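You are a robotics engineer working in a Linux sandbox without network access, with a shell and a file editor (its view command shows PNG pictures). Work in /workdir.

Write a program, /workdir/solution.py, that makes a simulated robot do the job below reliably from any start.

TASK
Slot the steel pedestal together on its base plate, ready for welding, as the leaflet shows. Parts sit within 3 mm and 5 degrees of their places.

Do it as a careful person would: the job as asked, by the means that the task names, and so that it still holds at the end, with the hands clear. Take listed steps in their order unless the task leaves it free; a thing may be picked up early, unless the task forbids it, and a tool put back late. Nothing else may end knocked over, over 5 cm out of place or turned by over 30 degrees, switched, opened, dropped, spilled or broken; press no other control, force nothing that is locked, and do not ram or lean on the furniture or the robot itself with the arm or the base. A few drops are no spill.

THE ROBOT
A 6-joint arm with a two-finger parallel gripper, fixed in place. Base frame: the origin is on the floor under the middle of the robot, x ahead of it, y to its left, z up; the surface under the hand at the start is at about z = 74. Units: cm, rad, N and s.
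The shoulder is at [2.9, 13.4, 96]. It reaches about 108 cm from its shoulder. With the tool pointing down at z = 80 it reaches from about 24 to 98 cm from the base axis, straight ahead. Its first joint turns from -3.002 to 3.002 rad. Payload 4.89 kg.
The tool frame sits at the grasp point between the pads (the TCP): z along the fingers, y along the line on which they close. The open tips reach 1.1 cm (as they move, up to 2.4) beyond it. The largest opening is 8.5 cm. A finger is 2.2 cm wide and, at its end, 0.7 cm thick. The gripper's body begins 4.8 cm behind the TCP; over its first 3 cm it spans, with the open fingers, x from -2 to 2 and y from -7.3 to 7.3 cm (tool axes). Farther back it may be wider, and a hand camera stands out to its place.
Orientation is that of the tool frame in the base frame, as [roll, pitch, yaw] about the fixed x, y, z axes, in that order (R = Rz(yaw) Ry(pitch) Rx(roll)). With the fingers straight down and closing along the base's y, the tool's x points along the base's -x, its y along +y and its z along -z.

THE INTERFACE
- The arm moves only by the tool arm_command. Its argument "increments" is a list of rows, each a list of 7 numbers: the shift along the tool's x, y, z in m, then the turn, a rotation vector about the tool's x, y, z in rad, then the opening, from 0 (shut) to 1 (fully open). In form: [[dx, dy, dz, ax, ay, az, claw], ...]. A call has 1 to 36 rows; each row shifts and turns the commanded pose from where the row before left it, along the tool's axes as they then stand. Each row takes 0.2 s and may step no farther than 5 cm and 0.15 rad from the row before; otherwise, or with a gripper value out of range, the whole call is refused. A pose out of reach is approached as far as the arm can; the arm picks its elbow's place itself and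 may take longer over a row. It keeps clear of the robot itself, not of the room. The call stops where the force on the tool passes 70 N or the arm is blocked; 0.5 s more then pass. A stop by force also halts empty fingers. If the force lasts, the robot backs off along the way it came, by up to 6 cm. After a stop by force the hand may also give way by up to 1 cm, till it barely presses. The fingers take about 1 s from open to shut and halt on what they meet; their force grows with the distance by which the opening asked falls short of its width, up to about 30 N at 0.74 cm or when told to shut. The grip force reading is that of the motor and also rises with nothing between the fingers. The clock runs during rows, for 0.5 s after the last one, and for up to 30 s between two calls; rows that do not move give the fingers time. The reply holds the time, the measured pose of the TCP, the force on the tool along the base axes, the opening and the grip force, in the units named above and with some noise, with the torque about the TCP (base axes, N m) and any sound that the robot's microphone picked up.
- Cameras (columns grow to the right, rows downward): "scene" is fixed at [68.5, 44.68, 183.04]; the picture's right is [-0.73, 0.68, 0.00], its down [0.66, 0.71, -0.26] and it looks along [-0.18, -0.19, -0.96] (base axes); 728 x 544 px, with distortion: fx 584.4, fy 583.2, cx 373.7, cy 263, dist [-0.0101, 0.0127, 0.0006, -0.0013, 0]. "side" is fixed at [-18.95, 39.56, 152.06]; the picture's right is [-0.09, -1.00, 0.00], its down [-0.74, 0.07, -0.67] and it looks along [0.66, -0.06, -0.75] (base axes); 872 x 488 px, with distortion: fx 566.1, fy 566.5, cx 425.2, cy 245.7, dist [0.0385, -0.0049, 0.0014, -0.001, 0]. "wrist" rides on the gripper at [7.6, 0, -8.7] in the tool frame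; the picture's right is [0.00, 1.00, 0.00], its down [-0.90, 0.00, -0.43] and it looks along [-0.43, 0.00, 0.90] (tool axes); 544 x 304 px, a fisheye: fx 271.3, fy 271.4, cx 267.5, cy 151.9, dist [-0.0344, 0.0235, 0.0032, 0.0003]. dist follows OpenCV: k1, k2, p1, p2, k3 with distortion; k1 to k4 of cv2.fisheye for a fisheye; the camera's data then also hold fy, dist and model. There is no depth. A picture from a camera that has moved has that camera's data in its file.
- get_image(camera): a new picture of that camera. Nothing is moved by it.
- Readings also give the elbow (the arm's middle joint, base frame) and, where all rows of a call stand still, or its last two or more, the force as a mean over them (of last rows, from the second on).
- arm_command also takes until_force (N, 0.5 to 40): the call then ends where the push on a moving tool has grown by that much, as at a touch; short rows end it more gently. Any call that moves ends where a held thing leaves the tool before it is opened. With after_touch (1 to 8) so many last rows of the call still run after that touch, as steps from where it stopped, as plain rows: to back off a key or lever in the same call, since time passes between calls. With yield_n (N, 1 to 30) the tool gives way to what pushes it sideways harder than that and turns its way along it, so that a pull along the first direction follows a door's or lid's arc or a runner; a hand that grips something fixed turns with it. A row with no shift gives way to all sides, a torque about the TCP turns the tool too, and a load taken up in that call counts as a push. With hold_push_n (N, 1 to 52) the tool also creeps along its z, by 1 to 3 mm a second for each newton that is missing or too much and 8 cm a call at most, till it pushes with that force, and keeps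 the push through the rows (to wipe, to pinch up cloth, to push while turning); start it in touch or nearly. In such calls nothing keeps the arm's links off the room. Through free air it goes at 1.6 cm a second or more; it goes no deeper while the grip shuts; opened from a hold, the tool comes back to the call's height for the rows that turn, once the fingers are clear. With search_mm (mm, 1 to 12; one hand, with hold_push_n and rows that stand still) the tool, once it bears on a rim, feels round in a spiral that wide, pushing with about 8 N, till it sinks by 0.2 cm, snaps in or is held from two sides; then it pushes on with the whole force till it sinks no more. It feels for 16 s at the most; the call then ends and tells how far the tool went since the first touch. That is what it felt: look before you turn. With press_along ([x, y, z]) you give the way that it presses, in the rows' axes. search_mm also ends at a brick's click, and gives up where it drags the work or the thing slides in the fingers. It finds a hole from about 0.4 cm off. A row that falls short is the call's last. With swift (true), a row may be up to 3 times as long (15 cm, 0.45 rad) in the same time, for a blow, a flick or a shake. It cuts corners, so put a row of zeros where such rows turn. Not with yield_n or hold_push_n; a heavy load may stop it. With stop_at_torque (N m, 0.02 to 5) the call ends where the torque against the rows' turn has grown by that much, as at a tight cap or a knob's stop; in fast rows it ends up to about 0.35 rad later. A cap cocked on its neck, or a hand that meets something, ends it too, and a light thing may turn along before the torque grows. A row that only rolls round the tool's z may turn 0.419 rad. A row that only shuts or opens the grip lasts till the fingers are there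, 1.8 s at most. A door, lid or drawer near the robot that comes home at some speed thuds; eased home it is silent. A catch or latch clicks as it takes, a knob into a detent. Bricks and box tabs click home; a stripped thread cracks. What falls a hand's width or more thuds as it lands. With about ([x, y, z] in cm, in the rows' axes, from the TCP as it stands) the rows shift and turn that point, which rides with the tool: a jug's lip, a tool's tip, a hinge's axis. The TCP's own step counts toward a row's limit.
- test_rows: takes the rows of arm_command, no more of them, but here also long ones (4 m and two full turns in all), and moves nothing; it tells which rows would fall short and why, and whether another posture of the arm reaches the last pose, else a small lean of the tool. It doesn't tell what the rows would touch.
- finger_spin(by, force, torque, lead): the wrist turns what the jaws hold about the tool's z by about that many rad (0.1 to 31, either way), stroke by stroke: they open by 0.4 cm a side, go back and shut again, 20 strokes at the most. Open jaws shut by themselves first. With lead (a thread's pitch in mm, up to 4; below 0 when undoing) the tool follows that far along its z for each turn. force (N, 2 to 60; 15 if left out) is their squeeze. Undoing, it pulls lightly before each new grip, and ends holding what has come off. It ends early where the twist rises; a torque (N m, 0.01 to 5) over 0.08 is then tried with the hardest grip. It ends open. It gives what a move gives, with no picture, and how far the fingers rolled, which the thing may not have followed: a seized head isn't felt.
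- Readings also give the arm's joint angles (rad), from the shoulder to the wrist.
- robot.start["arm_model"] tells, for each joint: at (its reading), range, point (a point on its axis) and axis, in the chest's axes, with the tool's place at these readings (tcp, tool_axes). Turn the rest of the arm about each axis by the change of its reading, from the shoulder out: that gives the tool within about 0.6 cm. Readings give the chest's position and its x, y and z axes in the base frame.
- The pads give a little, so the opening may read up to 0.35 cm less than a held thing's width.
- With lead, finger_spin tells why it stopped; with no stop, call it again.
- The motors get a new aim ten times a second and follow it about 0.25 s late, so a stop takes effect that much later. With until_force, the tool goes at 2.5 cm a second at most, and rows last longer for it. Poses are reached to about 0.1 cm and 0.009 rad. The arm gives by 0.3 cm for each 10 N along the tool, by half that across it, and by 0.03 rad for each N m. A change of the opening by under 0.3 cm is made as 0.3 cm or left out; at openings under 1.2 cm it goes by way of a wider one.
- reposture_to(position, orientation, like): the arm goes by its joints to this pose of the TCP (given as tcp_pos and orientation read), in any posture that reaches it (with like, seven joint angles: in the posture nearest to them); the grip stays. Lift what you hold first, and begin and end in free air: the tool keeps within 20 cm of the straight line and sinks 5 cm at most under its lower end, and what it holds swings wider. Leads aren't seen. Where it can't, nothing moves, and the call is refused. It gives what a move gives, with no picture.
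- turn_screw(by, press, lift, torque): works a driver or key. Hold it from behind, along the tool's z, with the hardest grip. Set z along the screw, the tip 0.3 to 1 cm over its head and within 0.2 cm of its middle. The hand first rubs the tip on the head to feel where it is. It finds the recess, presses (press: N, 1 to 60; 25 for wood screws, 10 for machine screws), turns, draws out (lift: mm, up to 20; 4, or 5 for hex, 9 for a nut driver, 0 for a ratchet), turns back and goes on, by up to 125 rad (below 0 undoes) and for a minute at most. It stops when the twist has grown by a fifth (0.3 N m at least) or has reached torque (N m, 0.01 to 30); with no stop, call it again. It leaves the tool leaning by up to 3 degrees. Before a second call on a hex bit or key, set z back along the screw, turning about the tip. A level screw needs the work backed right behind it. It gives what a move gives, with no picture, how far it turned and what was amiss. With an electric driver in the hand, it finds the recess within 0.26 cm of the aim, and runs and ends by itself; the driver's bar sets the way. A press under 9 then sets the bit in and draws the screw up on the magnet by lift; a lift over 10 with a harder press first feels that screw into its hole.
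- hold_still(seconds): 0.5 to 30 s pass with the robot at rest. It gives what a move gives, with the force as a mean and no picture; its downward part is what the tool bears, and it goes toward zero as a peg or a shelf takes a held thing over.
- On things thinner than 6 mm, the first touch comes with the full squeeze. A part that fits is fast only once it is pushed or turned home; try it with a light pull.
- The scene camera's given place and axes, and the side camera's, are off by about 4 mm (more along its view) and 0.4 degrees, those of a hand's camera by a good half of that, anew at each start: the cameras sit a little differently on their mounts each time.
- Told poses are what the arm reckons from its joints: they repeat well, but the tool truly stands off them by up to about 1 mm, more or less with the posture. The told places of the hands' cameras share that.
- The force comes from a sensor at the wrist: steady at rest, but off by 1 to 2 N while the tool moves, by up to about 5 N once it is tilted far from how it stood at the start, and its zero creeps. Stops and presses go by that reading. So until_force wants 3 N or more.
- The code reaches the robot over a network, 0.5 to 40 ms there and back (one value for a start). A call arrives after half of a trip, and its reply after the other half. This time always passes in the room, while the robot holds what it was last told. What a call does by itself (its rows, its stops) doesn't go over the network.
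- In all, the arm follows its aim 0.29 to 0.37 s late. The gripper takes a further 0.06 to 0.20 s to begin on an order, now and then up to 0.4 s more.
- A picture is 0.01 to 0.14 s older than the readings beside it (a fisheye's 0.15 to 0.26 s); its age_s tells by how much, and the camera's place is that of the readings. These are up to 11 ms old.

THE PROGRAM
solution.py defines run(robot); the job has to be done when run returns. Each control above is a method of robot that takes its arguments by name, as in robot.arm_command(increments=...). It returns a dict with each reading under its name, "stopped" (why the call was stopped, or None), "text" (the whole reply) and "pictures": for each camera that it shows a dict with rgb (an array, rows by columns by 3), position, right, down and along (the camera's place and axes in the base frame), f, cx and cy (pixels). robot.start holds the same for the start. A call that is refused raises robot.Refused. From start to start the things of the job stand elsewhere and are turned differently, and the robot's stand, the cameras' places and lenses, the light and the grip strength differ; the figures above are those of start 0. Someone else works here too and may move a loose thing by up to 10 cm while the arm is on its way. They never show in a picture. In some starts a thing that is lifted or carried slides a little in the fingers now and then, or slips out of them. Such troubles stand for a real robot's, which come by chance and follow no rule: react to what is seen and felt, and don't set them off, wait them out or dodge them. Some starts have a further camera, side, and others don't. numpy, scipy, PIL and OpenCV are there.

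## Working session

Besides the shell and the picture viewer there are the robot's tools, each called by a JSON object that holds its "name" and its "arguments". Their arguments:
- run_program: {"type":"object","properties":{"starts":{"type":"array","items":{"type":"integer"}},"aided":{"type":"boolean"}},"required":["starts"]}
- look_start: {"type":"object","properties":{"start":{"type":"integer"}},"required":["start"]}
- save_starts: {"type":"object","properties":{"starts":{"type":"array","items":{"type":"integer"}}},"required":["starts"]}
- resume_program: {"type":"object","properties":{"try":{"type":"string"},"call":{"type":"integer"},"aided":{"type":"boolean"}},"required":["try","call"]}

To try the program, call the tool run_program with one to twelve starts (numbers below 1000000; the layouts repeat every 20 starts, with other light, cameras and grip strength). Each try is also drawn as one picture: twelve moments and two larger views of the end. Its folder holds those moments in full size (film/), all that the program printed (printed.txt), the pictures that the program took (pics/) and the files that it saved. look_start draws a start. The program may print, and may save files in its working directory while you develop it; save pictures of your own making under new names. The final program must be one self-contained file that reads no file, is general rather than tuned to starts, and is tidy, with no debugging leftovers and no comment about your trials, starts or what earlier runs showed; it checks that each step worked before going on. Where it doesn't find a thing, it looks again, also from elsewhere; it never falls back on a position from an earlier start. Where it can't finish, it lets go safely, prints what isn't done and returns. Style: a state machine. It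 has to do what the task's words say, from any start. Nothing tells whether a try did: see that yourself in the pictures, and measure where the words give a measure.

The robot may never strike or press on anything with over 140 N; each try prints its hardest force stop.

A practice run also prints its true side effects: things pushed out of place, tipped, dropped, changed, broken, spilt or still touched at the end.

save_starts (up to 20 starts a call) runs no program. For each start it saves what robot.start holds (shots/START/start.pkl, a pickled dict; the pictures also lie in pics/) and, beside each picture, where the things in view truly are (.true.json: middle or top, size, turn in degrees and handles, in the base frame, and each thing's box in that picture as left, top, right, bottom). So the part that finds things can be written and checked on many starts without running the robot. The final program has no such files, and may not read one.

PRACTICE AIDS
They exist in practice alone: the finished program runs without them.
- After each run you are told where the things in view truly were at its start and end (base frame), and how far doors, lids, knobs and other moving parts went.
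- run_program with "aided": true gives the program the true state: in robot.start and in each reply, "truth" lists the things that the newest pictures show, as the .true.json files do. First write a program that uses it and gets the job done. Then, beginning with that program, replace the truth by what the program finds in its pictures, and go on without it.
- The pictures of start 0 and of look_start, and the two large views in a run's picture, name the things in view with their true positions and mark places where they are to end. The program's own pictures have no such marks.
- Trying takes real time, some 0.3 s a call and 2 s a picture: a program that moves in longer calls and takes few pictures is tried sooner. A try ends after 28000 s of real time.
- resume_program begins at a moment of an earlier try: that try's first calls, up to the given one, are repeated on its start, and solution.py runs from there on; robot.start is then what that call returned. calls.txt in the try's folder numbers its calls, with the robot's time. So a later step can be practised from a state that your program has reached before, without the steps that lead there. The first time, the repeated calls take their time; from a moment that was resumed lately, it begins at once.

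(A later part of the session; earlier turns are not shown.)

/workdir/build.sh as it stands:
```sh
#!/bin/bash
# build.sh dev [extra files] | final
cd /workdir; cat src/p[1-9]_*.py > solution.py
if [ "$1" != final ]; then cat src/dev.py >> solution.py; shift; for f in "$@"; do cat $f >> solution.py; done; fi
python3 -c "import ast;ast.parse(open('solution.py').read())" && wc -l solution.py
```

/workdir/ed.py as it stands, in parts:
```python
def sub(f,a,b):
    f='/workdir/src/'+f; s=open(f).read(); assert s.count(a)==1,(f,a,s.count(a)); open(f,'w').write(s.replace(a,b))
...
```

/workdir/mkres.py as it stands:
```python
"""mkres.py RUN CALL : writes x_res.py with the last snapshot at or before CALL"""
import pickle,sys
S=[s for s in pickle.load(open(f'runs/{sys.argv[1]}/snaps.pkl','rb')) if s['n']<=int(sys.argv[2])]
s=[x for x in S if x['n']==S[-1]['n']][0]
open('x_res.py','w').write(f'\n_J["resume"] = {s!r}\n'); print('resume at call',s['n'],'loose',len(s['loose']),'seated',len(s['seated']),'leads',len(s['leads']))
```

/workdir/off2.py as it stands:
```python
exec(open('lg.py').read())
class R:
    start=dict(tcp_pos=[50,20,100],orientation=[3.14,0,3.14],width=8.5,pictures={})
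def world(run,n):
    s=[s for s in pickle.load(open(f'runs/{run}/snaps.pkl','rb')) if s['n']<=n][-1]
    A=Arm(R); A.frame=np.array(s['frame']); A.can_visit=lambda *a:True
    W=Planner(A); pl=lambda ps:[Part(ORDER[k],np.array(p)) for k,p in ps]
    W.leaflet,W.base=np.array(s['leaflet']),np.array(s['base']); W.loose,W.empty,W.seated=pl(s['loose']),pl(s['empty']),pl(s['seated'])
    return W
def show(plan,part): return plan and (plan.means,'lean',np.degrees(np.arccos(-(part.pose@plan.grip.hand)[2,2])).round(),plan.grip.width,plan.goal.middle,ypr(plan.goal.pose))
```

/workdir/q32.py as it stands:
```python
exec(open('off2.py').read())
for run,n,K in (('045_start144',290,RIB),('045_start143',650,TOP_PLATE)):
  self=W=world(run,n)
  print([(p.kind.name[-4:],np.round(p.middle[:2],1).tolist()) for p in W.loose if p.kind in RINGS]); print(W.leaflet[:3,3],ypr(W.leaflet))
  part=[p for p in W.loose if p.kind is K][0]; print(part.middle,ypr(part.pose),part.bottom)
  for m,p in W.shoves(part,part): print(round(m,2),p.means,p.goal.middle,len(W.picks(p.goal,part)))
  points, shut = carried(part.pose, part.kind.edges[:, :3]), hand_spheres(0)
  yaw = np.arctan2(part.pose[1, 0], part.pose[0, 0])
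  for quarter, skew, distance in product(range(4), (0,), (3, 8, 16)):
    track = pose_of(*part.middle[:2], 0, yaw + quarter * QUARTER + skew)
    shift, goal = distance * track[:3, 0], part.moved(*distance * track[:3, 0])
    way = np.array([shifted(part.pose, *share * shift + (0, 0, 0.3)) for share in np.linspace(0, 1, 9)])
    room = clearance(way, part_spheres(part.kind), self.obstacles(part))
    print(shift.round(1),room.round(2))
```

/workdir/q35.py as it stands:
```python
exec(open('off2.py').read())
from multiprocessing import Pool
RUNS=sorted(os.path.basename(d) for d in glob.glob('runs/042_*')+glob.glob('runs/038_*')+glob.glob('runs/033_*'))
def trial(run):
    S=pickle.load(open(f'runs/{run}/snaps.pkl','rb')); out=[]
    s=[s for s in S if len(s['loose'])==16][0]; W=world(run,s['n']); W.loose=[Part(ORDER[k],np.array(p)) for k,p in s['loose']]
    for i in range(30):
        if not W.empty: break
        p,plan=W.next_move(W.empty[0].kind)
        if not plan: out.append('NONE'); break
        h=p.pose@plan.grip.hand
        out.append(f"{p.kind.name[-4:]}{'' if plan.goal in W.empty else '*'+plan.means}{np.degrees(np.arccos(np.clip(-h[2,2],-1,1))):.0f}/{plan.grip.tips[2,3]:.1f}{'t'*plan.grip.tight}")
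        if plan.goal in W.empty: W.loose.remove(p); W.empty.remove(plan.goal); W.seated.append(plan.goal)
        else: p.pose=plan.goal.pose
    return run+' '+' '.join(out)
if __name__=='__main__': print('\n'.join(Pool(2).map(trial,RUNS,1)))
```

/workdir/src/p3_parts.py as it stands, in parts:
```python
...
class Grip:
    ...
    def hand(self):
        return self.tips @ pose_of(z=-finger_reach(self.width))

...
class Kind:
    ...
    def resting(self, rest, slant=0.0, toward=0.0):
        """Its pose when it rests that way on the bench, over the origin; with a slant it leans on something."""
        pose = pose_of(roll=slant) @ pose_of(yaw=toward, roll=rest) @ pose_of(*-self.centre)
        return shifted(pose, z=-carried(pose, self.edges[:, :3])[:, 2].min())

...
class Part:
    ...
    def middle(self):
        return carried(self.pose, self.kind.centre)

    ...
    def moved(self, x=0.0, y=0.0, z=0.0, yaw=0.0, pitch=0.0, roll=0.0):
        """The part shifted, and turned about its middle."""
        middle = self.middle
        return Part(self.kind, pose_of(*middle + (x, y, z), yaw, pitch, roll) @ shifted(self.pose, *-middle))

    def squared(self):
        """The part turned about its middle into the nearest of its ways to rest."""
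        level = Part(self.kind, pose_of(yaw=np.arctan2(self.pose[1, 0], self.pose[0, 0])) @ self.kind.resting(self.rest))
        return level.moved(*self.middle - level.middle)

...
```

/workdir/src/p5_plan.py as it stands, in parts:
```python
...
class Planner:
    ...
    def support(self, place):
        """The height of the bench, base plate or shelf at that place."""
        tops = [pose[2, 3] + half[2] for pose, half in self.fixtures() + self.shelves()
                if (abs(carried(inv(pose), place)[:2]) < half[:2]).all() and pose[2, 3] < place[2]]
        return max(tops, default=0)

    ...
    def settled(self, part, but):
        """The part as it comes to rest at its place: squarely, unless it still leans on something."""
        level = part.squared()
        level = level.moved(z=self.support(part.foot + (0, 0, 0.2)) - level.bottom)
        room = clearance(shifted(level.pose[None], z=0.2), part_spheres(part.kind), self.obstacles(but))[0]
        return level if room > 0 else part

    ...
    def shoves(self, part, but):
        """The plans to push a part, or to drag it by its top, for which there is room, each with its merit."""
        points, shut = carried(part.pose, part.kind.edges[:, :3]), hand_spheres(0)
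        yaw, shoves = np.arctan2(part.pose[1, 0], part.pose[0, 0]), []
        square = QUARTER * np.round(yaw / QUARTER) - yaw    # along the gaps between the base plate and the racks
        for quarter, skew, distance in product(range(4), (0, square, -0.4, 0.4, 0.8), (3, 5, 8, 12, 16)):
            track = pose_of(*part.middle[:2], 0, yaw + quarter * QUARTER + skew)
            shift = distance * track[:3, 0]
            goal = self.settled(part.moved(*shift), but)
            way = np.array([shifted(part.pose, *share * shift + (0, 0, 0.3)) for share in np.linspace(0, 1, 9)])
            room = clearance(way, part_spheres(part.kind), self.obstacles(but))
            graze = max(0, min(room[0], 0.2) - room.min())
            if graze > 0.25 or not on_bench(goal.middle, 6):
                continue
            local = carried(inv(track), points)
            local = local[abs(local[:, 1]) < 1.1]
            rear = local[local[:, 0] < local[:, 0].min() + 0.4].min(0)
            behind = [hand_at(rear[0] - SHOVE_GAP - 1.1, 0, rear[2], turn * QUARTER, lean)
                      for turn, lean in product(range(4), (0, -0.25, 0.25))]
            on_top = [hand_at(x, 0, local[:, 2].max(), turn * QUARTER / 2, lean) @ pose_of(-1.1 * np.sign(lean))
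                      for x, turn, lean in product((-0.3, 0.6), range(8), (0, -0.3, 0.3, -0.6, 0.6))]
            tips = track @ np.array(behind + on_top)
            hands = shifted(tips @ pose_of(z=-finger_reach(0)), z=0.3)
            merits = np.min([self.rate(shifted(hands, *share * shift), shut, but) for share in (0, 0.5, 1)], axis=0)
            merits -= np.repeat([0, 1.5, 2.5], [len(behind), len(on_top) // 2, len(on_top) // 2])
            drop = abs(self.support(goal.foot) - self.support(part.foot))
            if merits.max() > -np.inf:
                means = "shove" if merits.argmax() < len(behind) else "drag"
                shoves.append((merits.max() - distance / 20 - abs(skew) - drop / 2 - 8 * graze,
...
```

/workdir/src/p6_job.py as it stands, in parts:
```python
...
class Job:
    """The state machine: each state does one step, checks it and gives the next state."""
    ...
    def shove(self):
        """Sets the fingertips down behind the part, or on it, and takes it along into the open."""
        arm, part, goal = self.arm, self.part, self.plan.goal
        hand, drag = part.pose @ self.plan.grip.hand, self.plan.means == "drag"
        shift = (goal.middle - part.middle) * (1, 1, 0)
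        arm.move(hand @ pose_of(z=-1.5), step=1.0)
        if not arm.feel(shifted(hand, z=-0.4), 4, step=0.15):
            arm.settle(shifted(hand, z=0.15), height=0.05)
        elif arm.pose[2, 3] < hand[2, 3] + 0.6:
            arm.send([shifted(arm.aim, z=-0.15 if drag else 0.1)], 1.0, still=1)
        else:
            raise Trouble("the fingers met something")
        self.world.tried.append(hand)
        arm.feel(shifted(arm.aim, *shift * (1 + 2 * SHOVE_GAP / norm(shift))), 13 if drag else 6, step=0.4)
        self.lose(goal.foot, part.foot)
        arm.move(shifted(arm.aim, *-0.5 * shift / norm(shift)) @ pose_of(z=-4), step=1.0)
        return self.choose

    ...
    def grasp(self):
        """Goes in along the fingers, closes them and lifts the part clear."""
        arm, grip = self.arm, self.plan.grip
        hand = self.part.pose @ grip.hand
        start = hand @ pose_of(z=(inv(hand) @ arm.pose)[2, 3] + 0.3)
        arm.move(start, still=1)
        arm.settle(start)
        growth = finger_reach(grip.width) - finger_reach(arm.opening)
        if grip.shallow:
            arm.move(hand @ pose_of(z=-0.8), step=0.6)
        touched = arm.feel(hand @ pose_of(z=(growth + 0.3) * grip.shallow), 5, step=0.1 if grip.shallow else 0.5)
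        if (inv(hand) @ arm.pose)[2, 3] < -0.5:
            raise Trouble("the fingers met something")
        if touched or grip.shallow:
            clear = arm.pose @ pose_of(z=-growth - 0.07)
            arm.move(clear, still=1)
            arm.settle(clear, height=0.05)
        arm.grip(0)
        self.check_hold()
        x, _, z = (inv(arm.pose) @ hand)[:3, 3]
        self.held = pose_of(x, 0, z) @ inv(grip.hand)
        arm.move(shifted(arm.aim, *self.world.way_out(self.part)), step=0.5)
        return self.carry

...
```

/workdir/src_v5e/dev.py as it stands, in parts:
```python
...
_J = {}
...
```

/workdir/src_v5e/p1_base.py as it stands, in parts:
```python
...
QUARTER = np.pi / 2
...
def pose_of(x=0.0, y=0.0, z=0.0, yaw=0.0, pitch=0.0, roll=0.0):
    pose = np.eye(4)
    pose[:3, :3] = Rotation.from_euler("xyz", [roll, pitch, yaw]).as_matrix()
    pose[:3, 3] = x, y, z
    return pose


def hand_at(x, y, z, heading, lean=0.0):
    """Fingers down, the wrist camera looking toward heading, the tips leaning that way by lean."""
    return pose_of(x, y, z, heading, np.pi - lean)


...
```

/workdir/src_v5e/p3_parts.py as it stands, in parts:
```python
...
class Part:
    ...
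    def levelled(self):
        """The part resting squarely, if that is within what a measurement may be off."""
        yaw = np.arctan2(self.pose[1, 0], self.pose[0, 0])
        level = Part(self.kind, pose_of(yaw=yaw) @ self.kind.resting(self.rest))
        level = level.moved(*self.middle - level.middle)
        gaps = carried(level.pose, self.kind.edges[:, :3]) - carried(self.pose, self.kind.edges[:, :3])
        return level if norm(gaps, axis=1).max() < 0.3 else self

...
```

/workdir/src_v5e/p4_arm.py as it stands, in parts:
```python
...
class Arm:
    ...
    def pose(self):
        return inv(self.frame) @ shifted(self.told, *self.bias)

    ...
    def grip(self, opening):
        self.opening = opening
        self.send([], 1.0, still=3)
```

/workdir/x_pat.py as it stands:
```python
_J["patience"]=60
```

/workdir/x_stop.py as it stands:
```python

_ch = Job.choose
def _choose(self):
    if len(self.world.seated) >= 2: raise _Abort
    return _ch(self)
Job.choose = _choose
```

```bash
cd /workdir; python3 sm.py 045_start143 | cut -c1-190 | tail -60; grep -n "regrip\|PROBE" runs/045_start137/full.txt | head -20
```

```text
##### 045_start143 w1 w1 r1 r1 r1(sl-0.22) p1 p1(sl2.01) | scans 35 exam 27 base ['([0.03, -0.02], -0.0)'] maxF 10.7 left ['top plate', 'wide bush', 'wide bush', 'lifting lug', 
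  97 NOTE injected drop of long web at row 9/15
  130   found long web [-11.85, -2.52, 1.2] [1.0, 0.0, 90.0] err [0.01, -0.05, 0.18] tilt 90
  131   plan  lean 0 w 5 to [26.5, -12.6, 3.1] roll 90.0
  147   found long web [26.51, -12.7, 3.1] [0.4, 0.0, 90.0] err [0.04, 0.01, -0.02] tilt 90
  148   plan scoop lean 90 w 0.4 to [-0.08, -1.96, 3.3] roll 0.0
  227 NOTE injected drop of cross rib at row 11/22
  235   found cross rib [-1.88, 11.94, 0.69] [-108.0, -5.7, 93.6] err [0.09, 0.05, -0.01] tilt 94
  236   plan  lean 7 w 5 to [26.5, -9.2, 3.1] roll 90.0
  252   found cross rib [26.64, -9.15, 3.1] [-179.6, -0.0, 90.0] err [0.06, -0.01, -0.02] tilt 90
  253   plan scoop lean 90 w 0.4 to [-5.47, -0.02, 3.5] roll 0.0
  272 NOTE injected drop of cross rib at row 4/22
  280   found cross rib [13.69, -13.96, 0.91] [-40.6, -8.6, 96.1] err [-0.0, 0.0, -0.03] tilt 96
  281   plan  lean 11 w 5 to [26.5, -12.8, 3.1] roll 90.0
  297   found cross rib [26.51, -12.91, 3.1] [-0.3, -0.0, 90.0] err [0.05, 0.07, -0.02] tilt 90
  298   plan scoop lean 90 w 0.4 to [-5.47, -0.02, 3.5] roll 0.0
  315 NOTE injected drop of cross rib at row 5/21
  323   found cross rib [11.54, -8.8, 0.93] [-135.9, 0.2, 73.2] err [0.03, 0.07, -0.05] tilt 73
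  324   plan  lean 17 w 5 to [26.5, -9.2, 3.1] roll 90.0
  331 trouble: the part is not between the fingers
  337   found cross rib [11.86, -9.09, 0.79] [-135.3, 0.3, 76.2] err [0.06, 0.01, -0.01] tilt 75
  338   plan  lean 14 w 5 to [26.5, -9.2, 3.1] roll 90.0
  354   found cross rib [26.51, -9.24, 3.1] [-179.9, 0.0, 90.0] err [-0.02, 0.01, -0.02] tilt 90
  355   plan scoop lean 90 w 0.4 to [-5.47, -0.02, 3.5] roll 0.0
  414 trouble: stopped in row 13: the held thing left the tool; the commanded pose is now the me
  420   found end plate [-2.46, -11.74, 0.2] [99.2, -0.0, 90.0] err [0.02, 0.05, -0.02] tilt 90
  421   plan  lean 0 w 5.9 to [40.05, -3.0, 1.6] roll 90.0
  437   found end plate [40.14, -2.94, 1.6] [89.9, -0.0, 90.0] err [0.07, 0.07, -0.02] tilt 90
  438   plan scoop lean 90 w 0.4 to [7.8, -0.02, 3.05] roll 0.0
  473 NOTE injected drop of top plate at row 14/19
  563   found top plate [0.03, -8.39, 0.95] [-0.1, -0.2, 14.7] err [0.01, 0.02, -0.08] tilt 14
  564   plan  lean 15 w 5.6 to [0.03, -0.02, 6.25] roll 0.0
  570    [623] t=1353.5  at [1.78, -9.12, 3.39] F [-1.3, 1.7, 1.3] M [-0.25, -0.18, -0.05] w 0.0
  571 trouble: the part is not between the fingers
  577   found top plate [0.05, -8.14, 0.96] [0.0, -0.1, 14.8] err [0.06, -0.02, -0.08] tilt 15
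  578   plan  lean 15 w 5.6 to [0.03, -0.02, 6.25] roll 0.0
  585 trouble: the part is not between the fingers
  591   found top plate [0.07, -7.07, 0.96] [1.9, -0.0, 14.9] err [0.04, 0.04, -0.08] tilt 15
  592   NO PLAN
  608   found wide bush [6.17, -13.2, 1.22] [-122.7, 0.0, 90.0] err [-0.05, 0.02, -0.04] tilt 90
  609   NO PLAN
  625   found wide bush [-28.0, -1.47, 2.62] [-91.0, 0.0, 90.0] err [0.04, -0.1, -0.04] tilt 90
  626   NO PLAN
95:     PROBE long web False off [0.69, 0.59, 3.84] touches 0 slide 3.84
110:     PROBE long web True off [0.33, -0.04, 0.37] touches 7 slide 0.37
129:     PROBE long web True off [-0.02, 0.03, 0.02] touches 1 slide 0.02
274:     PROBE cross rib True off [0.02, -0.01, 0.0] touches 1 slide 0.0
295:     PROBE cross rib True off [0.01, -0.0, 0.86] touches 2 slide 0.86
434:     PROBE cross rib True off [-0.02, 0.01, 1.24] touches 2 slide 1.24
452:     PROBE end plate False off [-0.66, -0.64, 6.44] touches 0 slide 6.44
472:     PROBE end plate False off [-0.47, -0.5, 8.35] touches 0 slide 8.35
492:     PROBE end plate False off [-0.59, 0.64, 6.35] touches 0 slide 6.35
585:     PROBE end plate False off [0.29, 0.35, 0.59] touches 29 slide 0.59
641:     PROBE end plate False off [0.56, 0.65, 0.18] touches 0 slide 0.18
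697:     PROBE end plate False off [0.54, 0.64, 0.3] touches 0 slide 0.3
753:     PROBE end plate False off [0.57, 0.57, 0.36] touches 0 slide 0.36
809:     PROBE end plate False off [0.6, 0.64, 0.27] touches 0 slide 0.27
865:     PROBE end plate False off [0.67, 0.65, 0.27] touches 0 slide 0.27
921:     PROBE end plate False off [0.6, 0.58, 0.3] touches 0 slide 0.3
977:     PROBE end plate False off [0.6, 0.67, 0.38] touches 0 slide 0.38
1033:     PROBE end plate False off [0.55, 0.64, 0.27] touches 0 slide 0.27
1089:     PROBE end plate False off [0.65, 0.62, 0.38] touches 0 slide 0.38
1145:     PROBE end plate False off [0.6, 0.71, 0.31] touches 0 slide 0.31
```

```bash
cd /workdir; sed -n 562,594p runs/045_start143/full.txt | cut -c1-230; sed -n 84,112p runs/045_start137/full.txt | cut -c1-200
```

```text
   [609] pic wrist tcp [1.8, -9.94, 12.86] 
     find ('top plate', [0.1, -8.5, 0.7], 'top plate [0.03, -8.39, 0.95] ypr [-0.1, -0.2, 14.7]', 'TRUE-exp [0.01, 0.02, -0.08] at [0.04, -8.37, 0.88] yaw -45.0 tilt 14')
     plan ('top plate [0.03, -8.39, 0.95] ypr [-0.1, -0.2, 14.7]', ('', 'pick', '[1.7, -8.8, 2.6] lean 15 twist 74', 'w', 5.6, 'tips', [1.7, 0.0, -0.48], 'to', 'top plate [0.03, -0.02, 6.25] ypr [-0.0, 0.0, 0.0]', '[1.7, -0.0, 8.0
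== approach top plate call 610 t=1316.9 w=8.48
   [612] pic wrist tcp [1.63, -9.96, 7.02] TRUE-exp [0.01, 0.02, -0.08] at [0.04, -8.37, 0.88] yaw -45.0 tilt 14
     fit_edges ([-0.003, -0.006, -0.0, 0.001, 0.0, -0.0], 0.88)
== grasp top plate call 612 t=1338.6 w=6.6
   [618] t=1347.7 5 at [1.75, -8.84, 2.64] F [-1.3, 1.5, 2.7] M [-0.23, -0.11, -0.04] w 6.6 | r 13: F
   [623] t=1353.5  at [1.78, -9.12, 3.39] F [-1.3, 1.7, 1.3] M [-0.25, -0.18, -0.05] w 0.0 | r 1: the force on the tool passed its limit at 70 N (the readings are from after the stop)
trouble: the part is not between the fingers
== recover top plate call 623 t=1353.5 w=0.0
== examine  call 625 t=1356.6 w=1.0 lead 1.00 [1.8, -9.1, 0.7]
   [627] pic wrist tcp [-0.04, -10.45, 12.83] 
   [629] pic wrist tcp [1.8, -11.36, 12.85] 
   [631] pic wrist tcp [3.57, -10.58, 12.9] 
     find ('top plate', [1.8, -9.1, 0.7], 'top plate [0.05, -8.14, 0.96] ypr [0.0, -0.1, 14.8]', 'TRUE-exp [0.06, -0.02, -0.08] at [0.11, -8.16, 0.88] yaw -45.0 tilt 15')
     plan ('top plate [0.05, -8.14, 0.96] ypr [0.0, -0.1, 14.8]', ('', 'pick', '[3.8, -8.6, 2.6] lean 15 twist 71', 'w', 5.6, 'tips', [3.8, 0.0, -0.48], 'to', 'top plate [0.03, -0.02, 6.25] ypr [-0.0, 0.0, 0.0]', '[3.8, -0.0, 8.0]
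== approach top plate call 632 t=1364.2 w=8.48
   [634] pic wrist tcp [3.83, -9.7, 6.91] TRUE-exp [0.06, -0.02, -0.08] at [0.11, -8.16, 0.88] yaw -45.0 tilt 15
     fit_edges ([0.012, 0.009, 0.0, 0.0, 0.0, -0.0], 0.91)
== grasp top plate call 634 t=1385.8 w=6.6
   [637] t=1391.8 5 at [3.91, -8.54, 2.63] F [-1.9, 1.5, 2.8] M [-0.24, -0.18, -0.03] w 6.6 | r 13: F
   [639] t=1395.3  at [3.88, -8.71, 3.21] F [-2.1, 1.6, 1.9] M [-0.3, -0.23, -0.05] w 0.0 | r 3: the held thing left the tool
trouble: the part is not between the fingers
== recover top plate call 639 t=1395.3 w=0.0
== examine  call 641 t=1398.2 w=1.0 lead 1.00 [3.9, -8.7, 0.7]
   [643] pic wrist tcp [2.09, -10.16, 12.87] 
   [645] pic wrist tcp [3.89, -11.04, 12.9] 
   [647] pic wrist tcp [5.61, -10.19, 12.87] 
     find ('top plate', [3.9, -8.7, 0.7], 'top plate [0.07, -7.07, 0.96] ypr [1.9, -0.0, 14.9]', 'TRUE-exp [0.04, 0.04, -0.08] at [0.11, -7.02, 0.88] yaw -43.0 tilt 15')
     plan ('top plate [0.07, -7.07, 0.96] ypr [1.9, -0.0, 14.9]', None)
== approach wide bush call 648 t=1405.9 w=8.48
   [650] pic wrist tcp [12.17, -11.56, 8.05] TRUE-exp [-6.02, -1.68, -0.07] at [6.12, -13.18, 1.18] yaw 15.0 tilt 90
   [84] t=161.8 5 at [-28.02, 2.04, 5.61] F [-0.6, 0.1, 0.5] M [-0.02, -0.07, 0.01] w 1.9 | None
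== carry long web call 86 t=165.3 w=0.41
NOTE injected drop of long web at row 4/13
   [88] t=169.4  at [-14.0, 2.07, 9.42] F [-0.5, 0.2, 0.2] M [0.01, -0.07, 0.0] w 0.41 | r 1: the held thing left the tool
trouble: stopped in row 1: the held thing left the tool
== recover long web call 88 t=169.4 w=0.41
== carry long web call 89 t=171.3 w=0.41
   [91] pic wrist tcp [-0.03, 2.06, 9.29] TRUE-exp [-6.19, 0.02, -2.92] at [-6.19, 2.08, 4.47] yaw -45.0 tilt 1
     fit_edges ([-0.016, 0.03, -0.0, -0.001], 0.98)
== insert long web call 91 t=175.8 w=0.41
   [96] t=182.3 5 at [0.67, 2.59, 9.04] F [-0.3, -0.1, -1.7] M [-0.02, -0.1, -0.03] w 0.41 | r 5: F
     PROBE long web False off [0.69, 0.59, 3.84] touches 0 slide 3.84
   [98] t=186.9 4 at [0.66, 2.55, 6.34] F [-0.2, 0.1, 0.5] M [-0.01, -0.01, 0.02] w 1.29 | None
== carry long web call 100 t=190.6 w=0.41
   [102] pic wrist tcp [-0.05, 1.94, 9.19] TRUE-exp [-6.16, -0.0, -0.22] at [-6.19, 1.94, 7.07] yaw -45.0 tilt 0
     fit_edges ([0.003, 0.009, -0.0, -0.0], 0.99)
== insert long web call 102 t=192.1 w=0.41
   [107] t=201.1 5 at [0.55, 2.66, 6.33] F [-0.5, -0.2, -1.8] M [-0.06, -0.17, 0.0] w 0.41 | r 17: F
   [110] t=205.1 5 at [-0.04, 2.02, 6.31] F [-0.2, -0.1, -2.0] M [-0.09, -0.14, 0.0] w 0.41 | r 4: F
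   [115] t=212.2 5 at [0.03, 1.94, 6.31] F [-0.3, 0.4, -2.0] M [-0.13, -0.12, -0.01] w 0.41 | r 9: F
   [118] t=217.2 5 at [-0.14, 1.92, 6.33] F [-0.4, -0.1, -2.1] M [-0.09, -0.16, 0.0] w 0.41 | r 9: F
   [120] t=221.5 5 at [0.56, 2.62, 6.33] F [-0.4, -0.2, -1.7] M [-0.04, -0.16, -0.01] w 0.41 | r 10: F
   [122] t=225.3 5 at [0.06, 2.08, 6.25] F [-0.4, 0.1, -1.6] M [-0.11, -0.11, 0.01] w 0.41 | r 9: F
   [125] t=230.3 5 at [-0.14, 2.18, 6.35] F [0.1, -0.1, -1.7] M [-0.08, -0.08, -0.01] w 0.41 | r 9: F
   [127] t=234.2 5 at [0.13, 1.94, 6.22] F [-0.4, -0.2, -2.3] M [-0.06, -0.17, 0.0] w 0.41 | r 9: F
   [128] t=236.6 14 at [0.31, 1.96, 5.57] F [2.2, -0.6, -1.1] M [-0.07, -0.12, -0.06] w 0.41 | r 9: F
     PROBE long web True off [0.33, -0.04, 0.37] touches 7 slide 0.37
== release long web call 128 t=236.6 w=0.41
   [129] t=238.1  at [0.15, 1.98, 5.56] F [-0.4, 0.0, 0.2] M [0.0, -0.04, 0.0] w 1.29 | None
```

```bash
cd /workdir; export OMP_NUM_THREADS=1; python3 mkres.py 045_start143 647; sed -n '644,650p' runs/045_start143/calls.txt | cut -c1-150; ./build.sh dev x_pat.py x_res.py; time python3 q35.py > v/new2.txt; diff v/new.txt v/new2.txt && echo same
```

```text
resume at call 647 loose 9 seated 7 leads 61
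644 1403.4 s arm_command
645 1403.4 s get_image
646 1405.9 s arm_command
647 1405.9 s get_image
648 1435.9 s test_rows
649 1440.2 s arm_command
650 1440.2 s get_image
1799 solution.py
same
real	1m59.170s
user	3m50.202s
sys	0m0.210s
```

```bash
cd /workdir; sed -i 's/seated) >= 2/seated) >= 9/' x_stop.py; ./build.sh dev x_pat.py x_stop.py x_res.py
```

```text
1805 solution.py
```

{"name": "resume_program", "arguments": {"try": "045_start143", "call": 647, "aided": true}}

```text
start 143: the program ran to its end; ended at 2462 s after 345 calls; force stops 4, the hardest at 70 N; side effects: none; picture: runs/046_start143/film.png
truly, at the start (base frame, cm): long web middle [31.1, 67.9, 77.7], turned -45.0 degrees; long web middle [27.6, 64.4, 77.7], turned -45.0 degrees; cross rib middle [68.2, 30.8, 76.9], turned -45.0 degrees; cross rib middle [64.7, 27.2, 76.9], turned -45.0 degrees; cross rib middle [61.2, 23.7, 76.9], turned -45.0 degrees; end plate middle [19.1, 62.9, 77.4], turned -45.0 degrees; end plate middle [26.2, 55.9, 77.4], turned -45.0 degrees; slotted top plate middle [59.0, 14.5, 76.6], turned -45.0 degrees; wide bush middle [46.4, 26.5, 75.2], turned 55.0 degrees; wide bush middle [91.8, 19.4, 75.2], turned 125.0 degrees; lifting lug middle [15.2, 57.6, 76.8], turned -45.0 degrees; lifting lug middle [20.8, 52.0, 76.8], turned -45.0 degrees; corner boss middle [83.8, 30.2, 75.2], turned 40.0 degrees; corner boss middle [87.3, 27.5, 75.2], turned 75.0 degrees; corner boss middle [78.2, 42.6, 75.2], turned 54.0 degrees; corner boss middle [69.3, 3.0, 75.2], turned 110.0 degrees
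truly, at the end (base frame, cm): long web middle [45.5, 42.8, 77.3], turned -43.0 degrees; long web middle [48.3, 45.8, 77.3], turned -43.0 degrees; cross rib middle [42.9, 48.1, 77.5], turned -133.0 degrees; cross rib middle [46.9, 44.3, 77.5], turned 47.0 degrees; cross rib middle [50.9, 40.6, 77.5], turned 47.0 degrees; end plate middle [52.5, 39.0, 77.0], turned -133.0 degrees; end plate middle [41.1, 49.5, 77.0], turned -133.0 degrees; slotted top plate middle [41.3, 38.2, 74.9], turned -43.0 degrees; wide bush middle [40.9, 29.5, 75.2], turned 15.0 degrees; wide bush middle [91.8, 19.4, 75.2], turned 125.0 degrees; lifting lug middle [15.2, 57.6, 76.8], turned -45.0 degrees; lifting lug middle [20.8, 52.0, 76.8], turned -45.0 degrees; corner boss middle [83.8, 30.2, 75.2], turned 40.0 degrees; corner boss middle [87.3, 27.5, 75.2], turned 75.0 degrees; corner boss middle [78.2, 42.6, 75.2], turned 54.0 degrees; corner boss middle [69.3, 3.0, 75.2], turned 110.0 degrees
END real 940 s; calls 992 pics 95 left ['top plate', 'wide bush', 'wide bush', 'lifting lug', 'lifting lug', 'corner boss', 'corne
```

```bash
cd /workdir; python3 sm.py 046_start143 | cut -c1-170 | head -60; head -40 runs/046_start143/full.txt | cut -c1-230
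```

```text
##### 046_start143  | scans 0 exam 25 base [] maxF 22.4 left ['top plate', 'wide bush', 'wide bush', 'lifting lug', 
  28    [676] t=1483.9  at [1.77, -7.46, 3.55] F [-2.5, 0.9, 8.0] M [0.03, -0.38, -0.01] w 2.12
  29 trouble: the part is not between the fingers
  35   found top plate [0.06, -7.13, 0.96] [1.9, -0.1, 14.6] err [0.12, 0.03, -0.08] tilt 14
  36   plan  lean 15 w 5.6 to [0.03, -0.02, 6.25] roll 0.0
  43 trouble: the part is not between the fingers
  49   found top plate [0.05, -7.06, 1.01] [1.8, -0.2, 15.0] err [0.06, 0.03, -0.13] tilt 15
  50   plan  lean 15 w 5.6 to [0.03, -0.02, 6.25] roll 0.0
  56    [715] t=1566.5  at [3.85, -7.57, 3.44] F [-1.2, 1.9, 2.0] M [-0.33, -0.16, -0.06] w 0.0
  57 trouble: the part is not between the fingers
  63   found top plate [0.11, -6.99, 0.96] [-178.0, 0.0, -15.6] err [0.07, 0.04, -0.08] tilt 15
  64   plan drag lean 0 w 0 to [0.29, -11.99, 0.25] roll 0.0
  83   found top plate [0.08, -6.98, 0.96] [2.1, -0.1, 15.0] err [0.11, 0.03, -0.08] tilt 15
  84   plan drag lean 17 w 0 to [0.08, -11.98, 0.25] roll 0.0
  100   found top plate [0.1, -6.99, 0.97] [-178.0, 0.1, -15.4] err [0.09, 0.04, -0.09] tilt 15
  101   plan drag lean 34 w 0 to [0.1, -11.99, 0.25] roll 0.0
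  117   found top plate [0.09, -6.98, 0.95] [2.1, -0.1, 15.2] err [0.1, 0.03, -0.07] tilt 15
  118   plan drag lean 17 w 0 to [0.09, -11.98, 0.25] roll 0.0
  134   found top plate [0.1, -6.99, 0.95] [2.0, -0.2, 15.2] err [0.08, 0.04, -0.08] tilt 15
  135   plan drag lean 17 w 0 to [0.1, -11.99, 0.25] roll 0.0
  149   found top plate [0.09, -6.99, 0.93] [2.0, -0.2, 15.2] err [0.09, 0.04, -0.06] tilt 15
  150   plan drag lean 17 w 0 to [0.09, -11.99, 0.25] roll 0.0
  169   found top plate [0.11, -6.99, 0.98] [-177.9, 0.1, -15.5] err [0.08, 0.03, -0.1] tilt 15
  170   plan drag lean 34 w 0 to [0.11, -11.99, 0.25] roll 0.0
  184   found top plate [0.11, -6.99, 0.95] [-177.9, 0.1, -15.4] err [0.08, 0.04, -0.08] tilt 15
  185   plan drag lean 17 w 0 to [0.11, -11.99, 0.25] roll 0.0
  206   found top plate [0.1, -6.99, 0.95] [-178.0, 0.2, -15.2] err [0.09, 0.03, -0.08] tilt 15
  207   plan drag lean 17 w 0 to [0.1, -11.99, 0.25] roll 0.0
  221   found top plate [0.09, -6.98, 0.94] [2.0, -0.2, 15.4] err [0.09, 0.02, -0.06] tilt 15
  222   plan drag lean 17 w 0 to [0.09, -11.98, 0.25] roll 0.0
  238   found top plate [0.09, -6.98, 0.94] [-178.0, 0.2, -15.5] err [0.1, 0.03, -0.06] tilt 15
  239   plan drag lean 34 w 0 to [0.09, -11.98, 0.25] roll 0.0
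  254   found top plate [0.1, -7.01, 0.98] [2.0, -0.2, 14.9] err [0.08, 0.05, -0.1] tilt 15
  255   plan  lean 15 w 5.6 to [0.03, -0.02, 6.25] roll 0.0
  261    [904] t=2243.1  at [-1.6, -7.76, 3.46] F [-1.5, 2.1, 4.9] M [-0.29, -0.33, -0.08] w 0.0
  262 trouble: the part is not between the fingers
  268   found top plate [0.11, -6.9, 0.98] [2.0, -0.2, 14.7] err [0.01, 0.02, -0.11] tilt 15
  269   plan  lean 15 w 5.6 to [0.03, -0.02, 6.25] roll 0.0
  276 trouble: the part is not between the fingers
  282   found top plate [0.1, -6.89, 0.98] [1.9, -0.3, 15.1] err [0.08, 0.08, -0.1] tilt 15
  283   plan  lean 15 w 5.6 to [0.03, -0.02, 6.25] roll 0.0
  290 trouble: the part is not between the fingers
  296   found top plate [0.16, -6.77, 0.96] [2.2, -0.1, 14.8] err [0.09, 0.03, -0.09] tilt 15
  297   plan  lean 15 w 5.6 to [0.03, -0.02, 6.25] roll 0.0
  304 trouble: the part is not between the fingers
  310   found top plate [0.17, -6.76, 0.94] [-177.8, 0.3, -15.4] err [0.09, 0.01, -0.06] tilt 14
  311   plan drag lean 17 w 0 to [0.17, -14.76, 0.25] roll 0.0
  332   found top plate [0.18, -6.77, 0.96] [2.2, -0.1, 14.6] err [0.08, 0.03, -0.08] tilt 14
     plan ('top plate [0.07, -7.07, 0.96] ypr [1.9, -0.0, 14.9]', ('drag', 'pick', '[0.1, -7.1, 4.5] lean 17 twist -11', 'w', 0, 'tips', [-0.02, -0.39, 1.19], 'to', 'top plate [0.07, -12.07, 0.25] ypr [1.9, 0.0, 0.0]', '[0.0, -11.
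== approach top plate call 647 t=1405.9 w=8.48
   [649] pic wrist tcp [0.08, -5.78, 8.78] TRUE-exp [0.04, 0.04, -0.08] at [0.11, -7.02, 0.88] yaw -43.0 tilt 15
     fit_edges ([-0.023, 0.016, 0.0, 0.0, 0.0, -0.0], 0.85)
== shove top plate call 649 t=1415.5 w=0.0
   [650] t=1416.8  at [0.1, -6.63, 5.98] F [-1.6, 0.3, 1.2] M [-0.02, -0.26, 0.09] w 0.0 | None
   [651] t=1420.0 4 at [0.1, -6.98, 4.18] F [-1.8, 0.6, 1.4] M [-0.06, -0.29, 0.11] w 0.0 | None
   [652] t=1421.0  at [0.01, -7.17, 4.59] F [-1.2, 0.1, 0.4] M [-0.01, -0.18, 0.07] w 0.0 | None
   [653] t=1422.1  at [0.06, -7.07, 4.69] F [-1.4, 0.4, 0.4] M [-0.06, -0.18, 0.1] w 0.0 | None
   [654] t=1425.7 13 at [0.1, -12.74, 4.7] F [-1.2, 0.6, 0.8] M [-0.05, -0.15, 0.09] w 0.0 | None
   [655] t=1427.3  at [0.09, -11.07, 8.55] F [-1.4, 0.5, 1.1] M [-0.06, -0.21, 0.07] w 0.0 | None
== examine  call 655 t=1427.3 w=0.0 lead 1.00 [0.1, -12.1, 0.0]
   [657] pic wrist tcp [-1.72, -13.51, 12.16] 
   [659] pic wrist tcp [0.07, -14.36, 12.18] 
   [661] pic wrist tcp [1.87, -13.54, 12.15] 
     find ('top plate', [0.1, -12.1, 0.0], None, 'TRUE-exp [0.04, 5.04, 1.13] at [0.11, -7.02, 0.88] yaw -43.0 tilt 15')
== examine  call 661 t=1435.6 w=8.52 lead 1.00 [0.1, -7.1, -0.0]
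   [663] pic wrist tcp [-1.77, -8.5, 12.19] 
   [665] pic wrist tcp [0.07, -9.4, 12.21] 
   [667] pic wrist tcp [1.83, -8.49, 12.23] 
     find ('top plate', [0.1, -7.1, -0.0], 'top plate [0.05, -7.06, 0.96] ypr [1.9, -0.2, 14.3]', 'TRUE-exp [0.06, 0.04, -0.09] at [0.11, -7.02, 0.88] yaw -43.0 tilt 15')
     plan ('top plate [0.05, -7.06, 0.96] ypr [1.9, -0.2, 14.3]', ('', 'pick', '[1.8, -7.4, 2.6] lean 14 twist 72', 'w', 5.6, 'tips', [1.7, 0.0, -0.48], 'to', 'top plate [0.03, -0.02, 6.25] ypr [-0.0, 0.0, 0.0]', '[1.7, -0.0, 8.0]
== approach top plate call 668 t=1458.2 w=8.52
   [670] pic wrist tcp [1.79, -8.57, 7.01] TRUE-exp [0.06, 0.04, -0.09] at [0.11, -7.02, 0.88] yaw -43.0 tilt 15
     fit_edges ([-0.039, 0.007, -0.0, 0.0, 0.0, 0.0], 0.91)
== grasp top plate call 670 t=1475.0 w=6.65
   [674] t=1481.7 5 at [1.79, -7.33, 2.61] F [-1.6, 1.0, 1.7] M [-0.19, -0.17, -0.03] w 6.65 | r 11: F
   [676] t=1483.9  at [1.77, -7.46, 3.55] F [-2.5, 0.9, 8.0] M [0.03, -0.38, -0.01] w 2.12 | r 1: the force on the tool passed its limit at 70 N (the readings are from after the stop)
trouble: the part is not between the fingers
== recover top plate call 676 t=1483.9 w=2.12
== examine  call 678 t=1487.0 w=2.99 lead 1.00 [1.8, -7.5, 0.7]
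   [680] pic wrist tcp [-0.03, -8.87, 12.91] 
   [682] pic wrist tcp [1.82, -9.76, 12.93] 
   [684] pic wrist tcp [3.58, -8.92, 12.9] 
     find ('top plate', [1.8, -7.5, 0.7], 'top plate [0.06, -7.13, 0.96] ypr [1.9, -0.1, 14.6]', 'TRUE-exp [0.12, 0.03, -0.08] at [0.18, -7.09, 0.88] yaw -43.0 tilt 14')
     plan ('top plate [0.06, -7.13, 0.96] ypr [1.9, -0.1, 14.6]', ('', 'pick', '[-1.6, -7.6, 2.6] lean 15 twist 76', 'w', 5.6, 'tips', [-1.7, 0.0, -0.48], 'to', 'top plate [0.03, -0.02, 6.25] ypr [-0.0, 0.0, 0.0]', '[-1.7, -0.0, 8
== approach top plate call 685 t=1494.6 w=8.48
   [687] pic wrist tcp [-1.62, -8.8, 7.08] TRUE-exp [0.12, 0.03, -0.08] at [0.18, -7.09, 0.88] yaw -43.0 tilt 14
     fit_edges ([-0.011, -0.006, 0.0, -0.001, 0.0, -0.0], 0.94)
== grasp top plate call 687 t=1514.0 w=6.6
```

```bash
cd /workdir; export OMP_NUM_THREADS=1; cat > e1.py <<'EOF'
from ed import *
sub('p3_parts.py', '''        level = Part(self.kind, pose_of(yaw=np.arctan2(self.pose[1, 0], self.pose[0, 0])) @ self.kind.resting(self.rest))
''', '''        yaw = np.arctan2(self.pose[1, 0], self.pose[0, 0])
        level = Part(self.kind, pose_of(yaw=yaw) @ self.kind.resting(self.rest))
''')
sub('p5_plan.py', '''        """The part as it comes to rest at its place: squarely, unless it still leans on something."""
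        level = part.squared()
        level = level.moved(z=self.support(part.foot + (0, 0, 0.2)) - level.bottom)
''', '''        """The part as it comes to rest at its place: squarely, unless it has something to lean on."""
        level = part.squared()
        level = level.moved(z=part.bottom - level.bottom)
''')
sub('p5_plan.py', '''        yaw, shoves = np.arctan2(part.pose[1, 0], part.pose[0, 0]), []
''', '''        yaw, top, shoves = np.arctan2(part.pose[1, 0], part.pose[0, 0]), 2 * part.middle[2] - part.squared().bottom, []
''')
sub('p5_plan.py', '''            on_top = [hand_at(x, 0, local[:, 2].max(), turn * QUARTER / 2, lean) @ pose_of(-1.1 * np.sign(lean))
''', '''            on_top = [hand_at(x, 0, top, turn * QUARTER / 2, lean) @ pose_of(-1.1 * np.sign(lean))
''')
sub('p6_job.py', '''        shift = (goal.middle - part.middle) * (1, 1, 0)
''', '''        shift = (goal.middle - part.middle) * (1, 1, drag)
''')
sub('p6_job.py', '''            clear = arm.pose @ pose_of(z=-growth - 0.07)
''', '''            rise = abs(hand[2, 1]) * (arm.opening - grip.width) / 2    # of the lower finger, as they close aslant
            clear = arm.pose @ pose_of(z=rise - growth - 0.07)
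''')
EOF
python3 e1.py; cat > x_stop.py <<'EOF'

_ch = Job.choose
def _choose(self):
    if len(self.world.seated) > len(_J["resume"]["seated"]) or self.arm.robot.n > _J["resume"]["n"] + 110: raise _Abort
    return _ch(self)
Job.choose = _choose
EOF
./build.sh dev x_pat.py x_stop.py x_res.py; python3 q32.py | grep -v " 0$" | head -40
```

```text
1807 solution.py
[('bush', [-28.0, -1.6]), ('boss', [0.0, -14.0]), ('boss', [37.5, 22.1]), ('boss', [47.9, -13.5]), ('bush', [34.6, -20.2])]
[-12.439  12.378  -0.032] [-5.991  0.     0.   ]
[12.688 -2.09   0.911] [-90.028   0.029  71.748] -0.0647726998718059
-1.47 drag [ 12.682 -14.09    0.135] 6
-1.46 drag [ 12.688 -14.09    0.135] 6
[-0. -3. -0.] [0.29 0.29 0.29 0.29 0.29 0.29 0.29 0.29 0.29]
[-0. -8. -0.] [0.29 0.29 0.29 0.29 0.29 0.29 0.29 0.29 0.29]
[ -0. -16.  -0.] [0.29 0.29 0.29 0.29 0.29 0.29 0.29 0.29 0.29]
[ 3. -0. -0.] [ 0.29  0.29  0.29  0.29  0.29  0.29  0.18 -0.2  -0.57]
[ 8. -0. -0.] [ 0.29  0.29  0.29 -0.57 -1.11 -1.11 -1.11 -1.11 -1.11]
[16. -0. -0.] [ 0.29  0.29 -1.11 -1.11 -1.11 -1.11 -1.11 -1.11 -1.11]
[0. 3. 0.] [0.29 0.29 0.29 0.29 0.29 0.29 0.29 0.29 0.29]
[0. 8. 0.] [0.29 0.29 0.29 0.29 0.29 0.29 0.29 0.29 0.29]
[ 0. 16.  0.] [0.29 0.29 0.29 0.29 0.29 0.29 0.29 0.29 0.29]
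[-3.  0.  0.] [ 0.29  0.17  0.01  0.01  0.01 -0.3  -0.35 -0.35 -0.35]
[-8.  0.  0.] [ 0.29  0.01 -0.35 -0.35 -0.71 -0.71 -0.71 -0.71 -0.71]
[-16.   0.   0.] [ 0.29 -0.35 -0.71 -0.71 -0.71 -0.71 -0.71 -0.71 -0.71]
[('boss', [23.2, 22.4]), ('boss', [44.9, -11.9]), ('boss', [36.0, 17.5]), ('bush', [49.2, 15.5]), ('boss', [40.3, 18.1])]
[-2.004 18.577 -0.022] [4.975 0.    0.   ]
[ 0.073 -7.067  0.956] [ 1.914 -0.046 14.915] -0.012835113916497942
-1.82 drag [ -7.187 -10.427   0.237] 2
-2.23 drag [ -5.305 -12.989   0.237] 6
-2.43 drag [ -7.995 -15.95    0.237] 6
-1.45 drag [  0.241 -12.064   0.237] 6
-1.43 drag [  0.341 -15.063   0.237] 6
-1.31 drag [  0.073 -12.067   0.237] 6
-1.46 drag [  0.073 -15.067   0.237] 6
-1.77 drag [ -1.719 -11.735   0.237] 6
-2.05 drag [ -2.794 -14.536   0.237] 6
-1.71 drag [  2.173 -11.605   0.237] 6
-1.86 drag [  3.433 -14.327   0.237] 6
-2.23 drag [  5.995 -12.446   0.237] 6
-2.44 drag [  8.956 -15.135   0.237] 6
[3.  0.1 0. ] [-0.36 -0.31 -0.35 -0.3  -0.25 -0.32 -0.24 -0.19 -0.26]
[8.  0.3 0. ] [-0.36 -0.2  -0.39 -0.26 -0.08 -0.18 -0.37 -0.24 -0.32]
[16.   0.5  0. ] [-0.36 -0.39 -0.08 -0.37 -0.32 -1.05 -1.06 -1.06 -1.06]
[-0.1  3.   0. ] [-0.36 -0.38 -0.37 -0.35 -0.39 -0.4  -0.4  -0.56 -0.66]
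[-0.3  8.   0. ] [-0.36 -0.36 -0.4  -0.66 -0.67 -0.67 -0.67 -0.67 -0.67]
[-0.5 16.   0. ] [-0.36 -0.4  -0.67 -0.67 -0.67 -0.67 -0.67 -0.67 -0.67]
[-3.  -0.1  0. ] [-0.36 -0.39 -0.37 -0.38 -0.33 -0.37 -0.32 -0.27 -0.31]
```

{"name": "resume_program", "arguments": {"try": "045_start143", "call": 647, "aided": true}}

```text
start 143: the program ran to its end; ended at 1701 s after 111 calls; force stops 0; side effects: none; picture: runs/047_start143/film.png
truly, at the start (base frame, cm): long web middle [31.1, 67.9, 77.7], turned -45.0 degrees; long web middle [27.6, 64.4, 77.7], turned -45.0 degrees; cross rib middle [68.2, 30.8, 76.9], turned -45.0 degrees; cross rib middle [64.7, 27.2, 76.9], turned -45.0 degrees; cross rib middle [61.2, 23.7, 76.9], turned -45.0 degrees; end plate middle [19.1, 62.9, 77.4], turned -45.0 degrees; end plate middle [26.2, 55.9, 77.4], turned -45.0 degrees; slotted top plate middle [59.0, 14.5, 76.6], turned -45.0 degrees; wide bush middle [46.4, 26.5, 75.2], turned 55.0 degrees; wide bush middle [91.8, 19.4, 75.2], turned 125.0 degrees; lifting lug middle [15.2, 57.6, 76.8], turned -45.0 degrees; lifting lug middle [20.8, 52.0, 76.8], turned -45.0 degrees; corner boss middle [83.8, 30.2, 75.2], turned 40.0 degrees; corner boss middle [87.3, 27.5, 75.2], turned 75.0 degrees; corner boss middle [78.2, 42.6, 75.2], turned 54.0 degrees; corner boss middle [69.3, 3.0, 75.2], turned 110.0 degrees
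truly, at the end (base frame, cm): long web middle [45.3, 42.6, 77.3], turned -43.0 degrees; long web middle [48.1, 45.5, 77.3], turned -43.0 degrees; cross rib middle [42.7, 47.9, 77.5], turned -133.0 degrees; cross rib middle [46.7, 44.1, 77.5], turned 47.0 degrees; cross rib middle [50.7, 40.3, 77.5], turned 47.0 degrees; end plate middle [52.3, 38.8, 77.0], turned -133.0 degrees; end plate middle [41.0, 49.3, 77.0], turned -133.0 degrees; slotted top plate middle [50.9, 42.1, 80.7], turned -38.0 degrees; wide bush middle [40.9, 29.5, 75.2], turned 15.0 degrees; wide bush middle [91.8, 19.4, 75.2], turned 125.0 degrees; lifting lug middle [15.2, 57.6, 76.8], turned -45.0 degrees; lifting lug middle [20.8, 52.0, 76.8], turned -45.0 degrees; corner boss middle [83.8, 30.2, 75.2], turned 40.0 degrees; corner boss middle [87.3, 27.5, 75.2], turned 75.0 degrees; corner boss middle [78.2, 42.6, 75.2], turned 54.0 degrees; corner boss middle [69.3, 3.0, 75.2], turned 110.0 degrees
END real 279 s; calls 758 pics 23 left ['top plate', 'wide bush', 'wide bush', 'lifting lug', 'lifting lug', 'corner boss', 'corne
```

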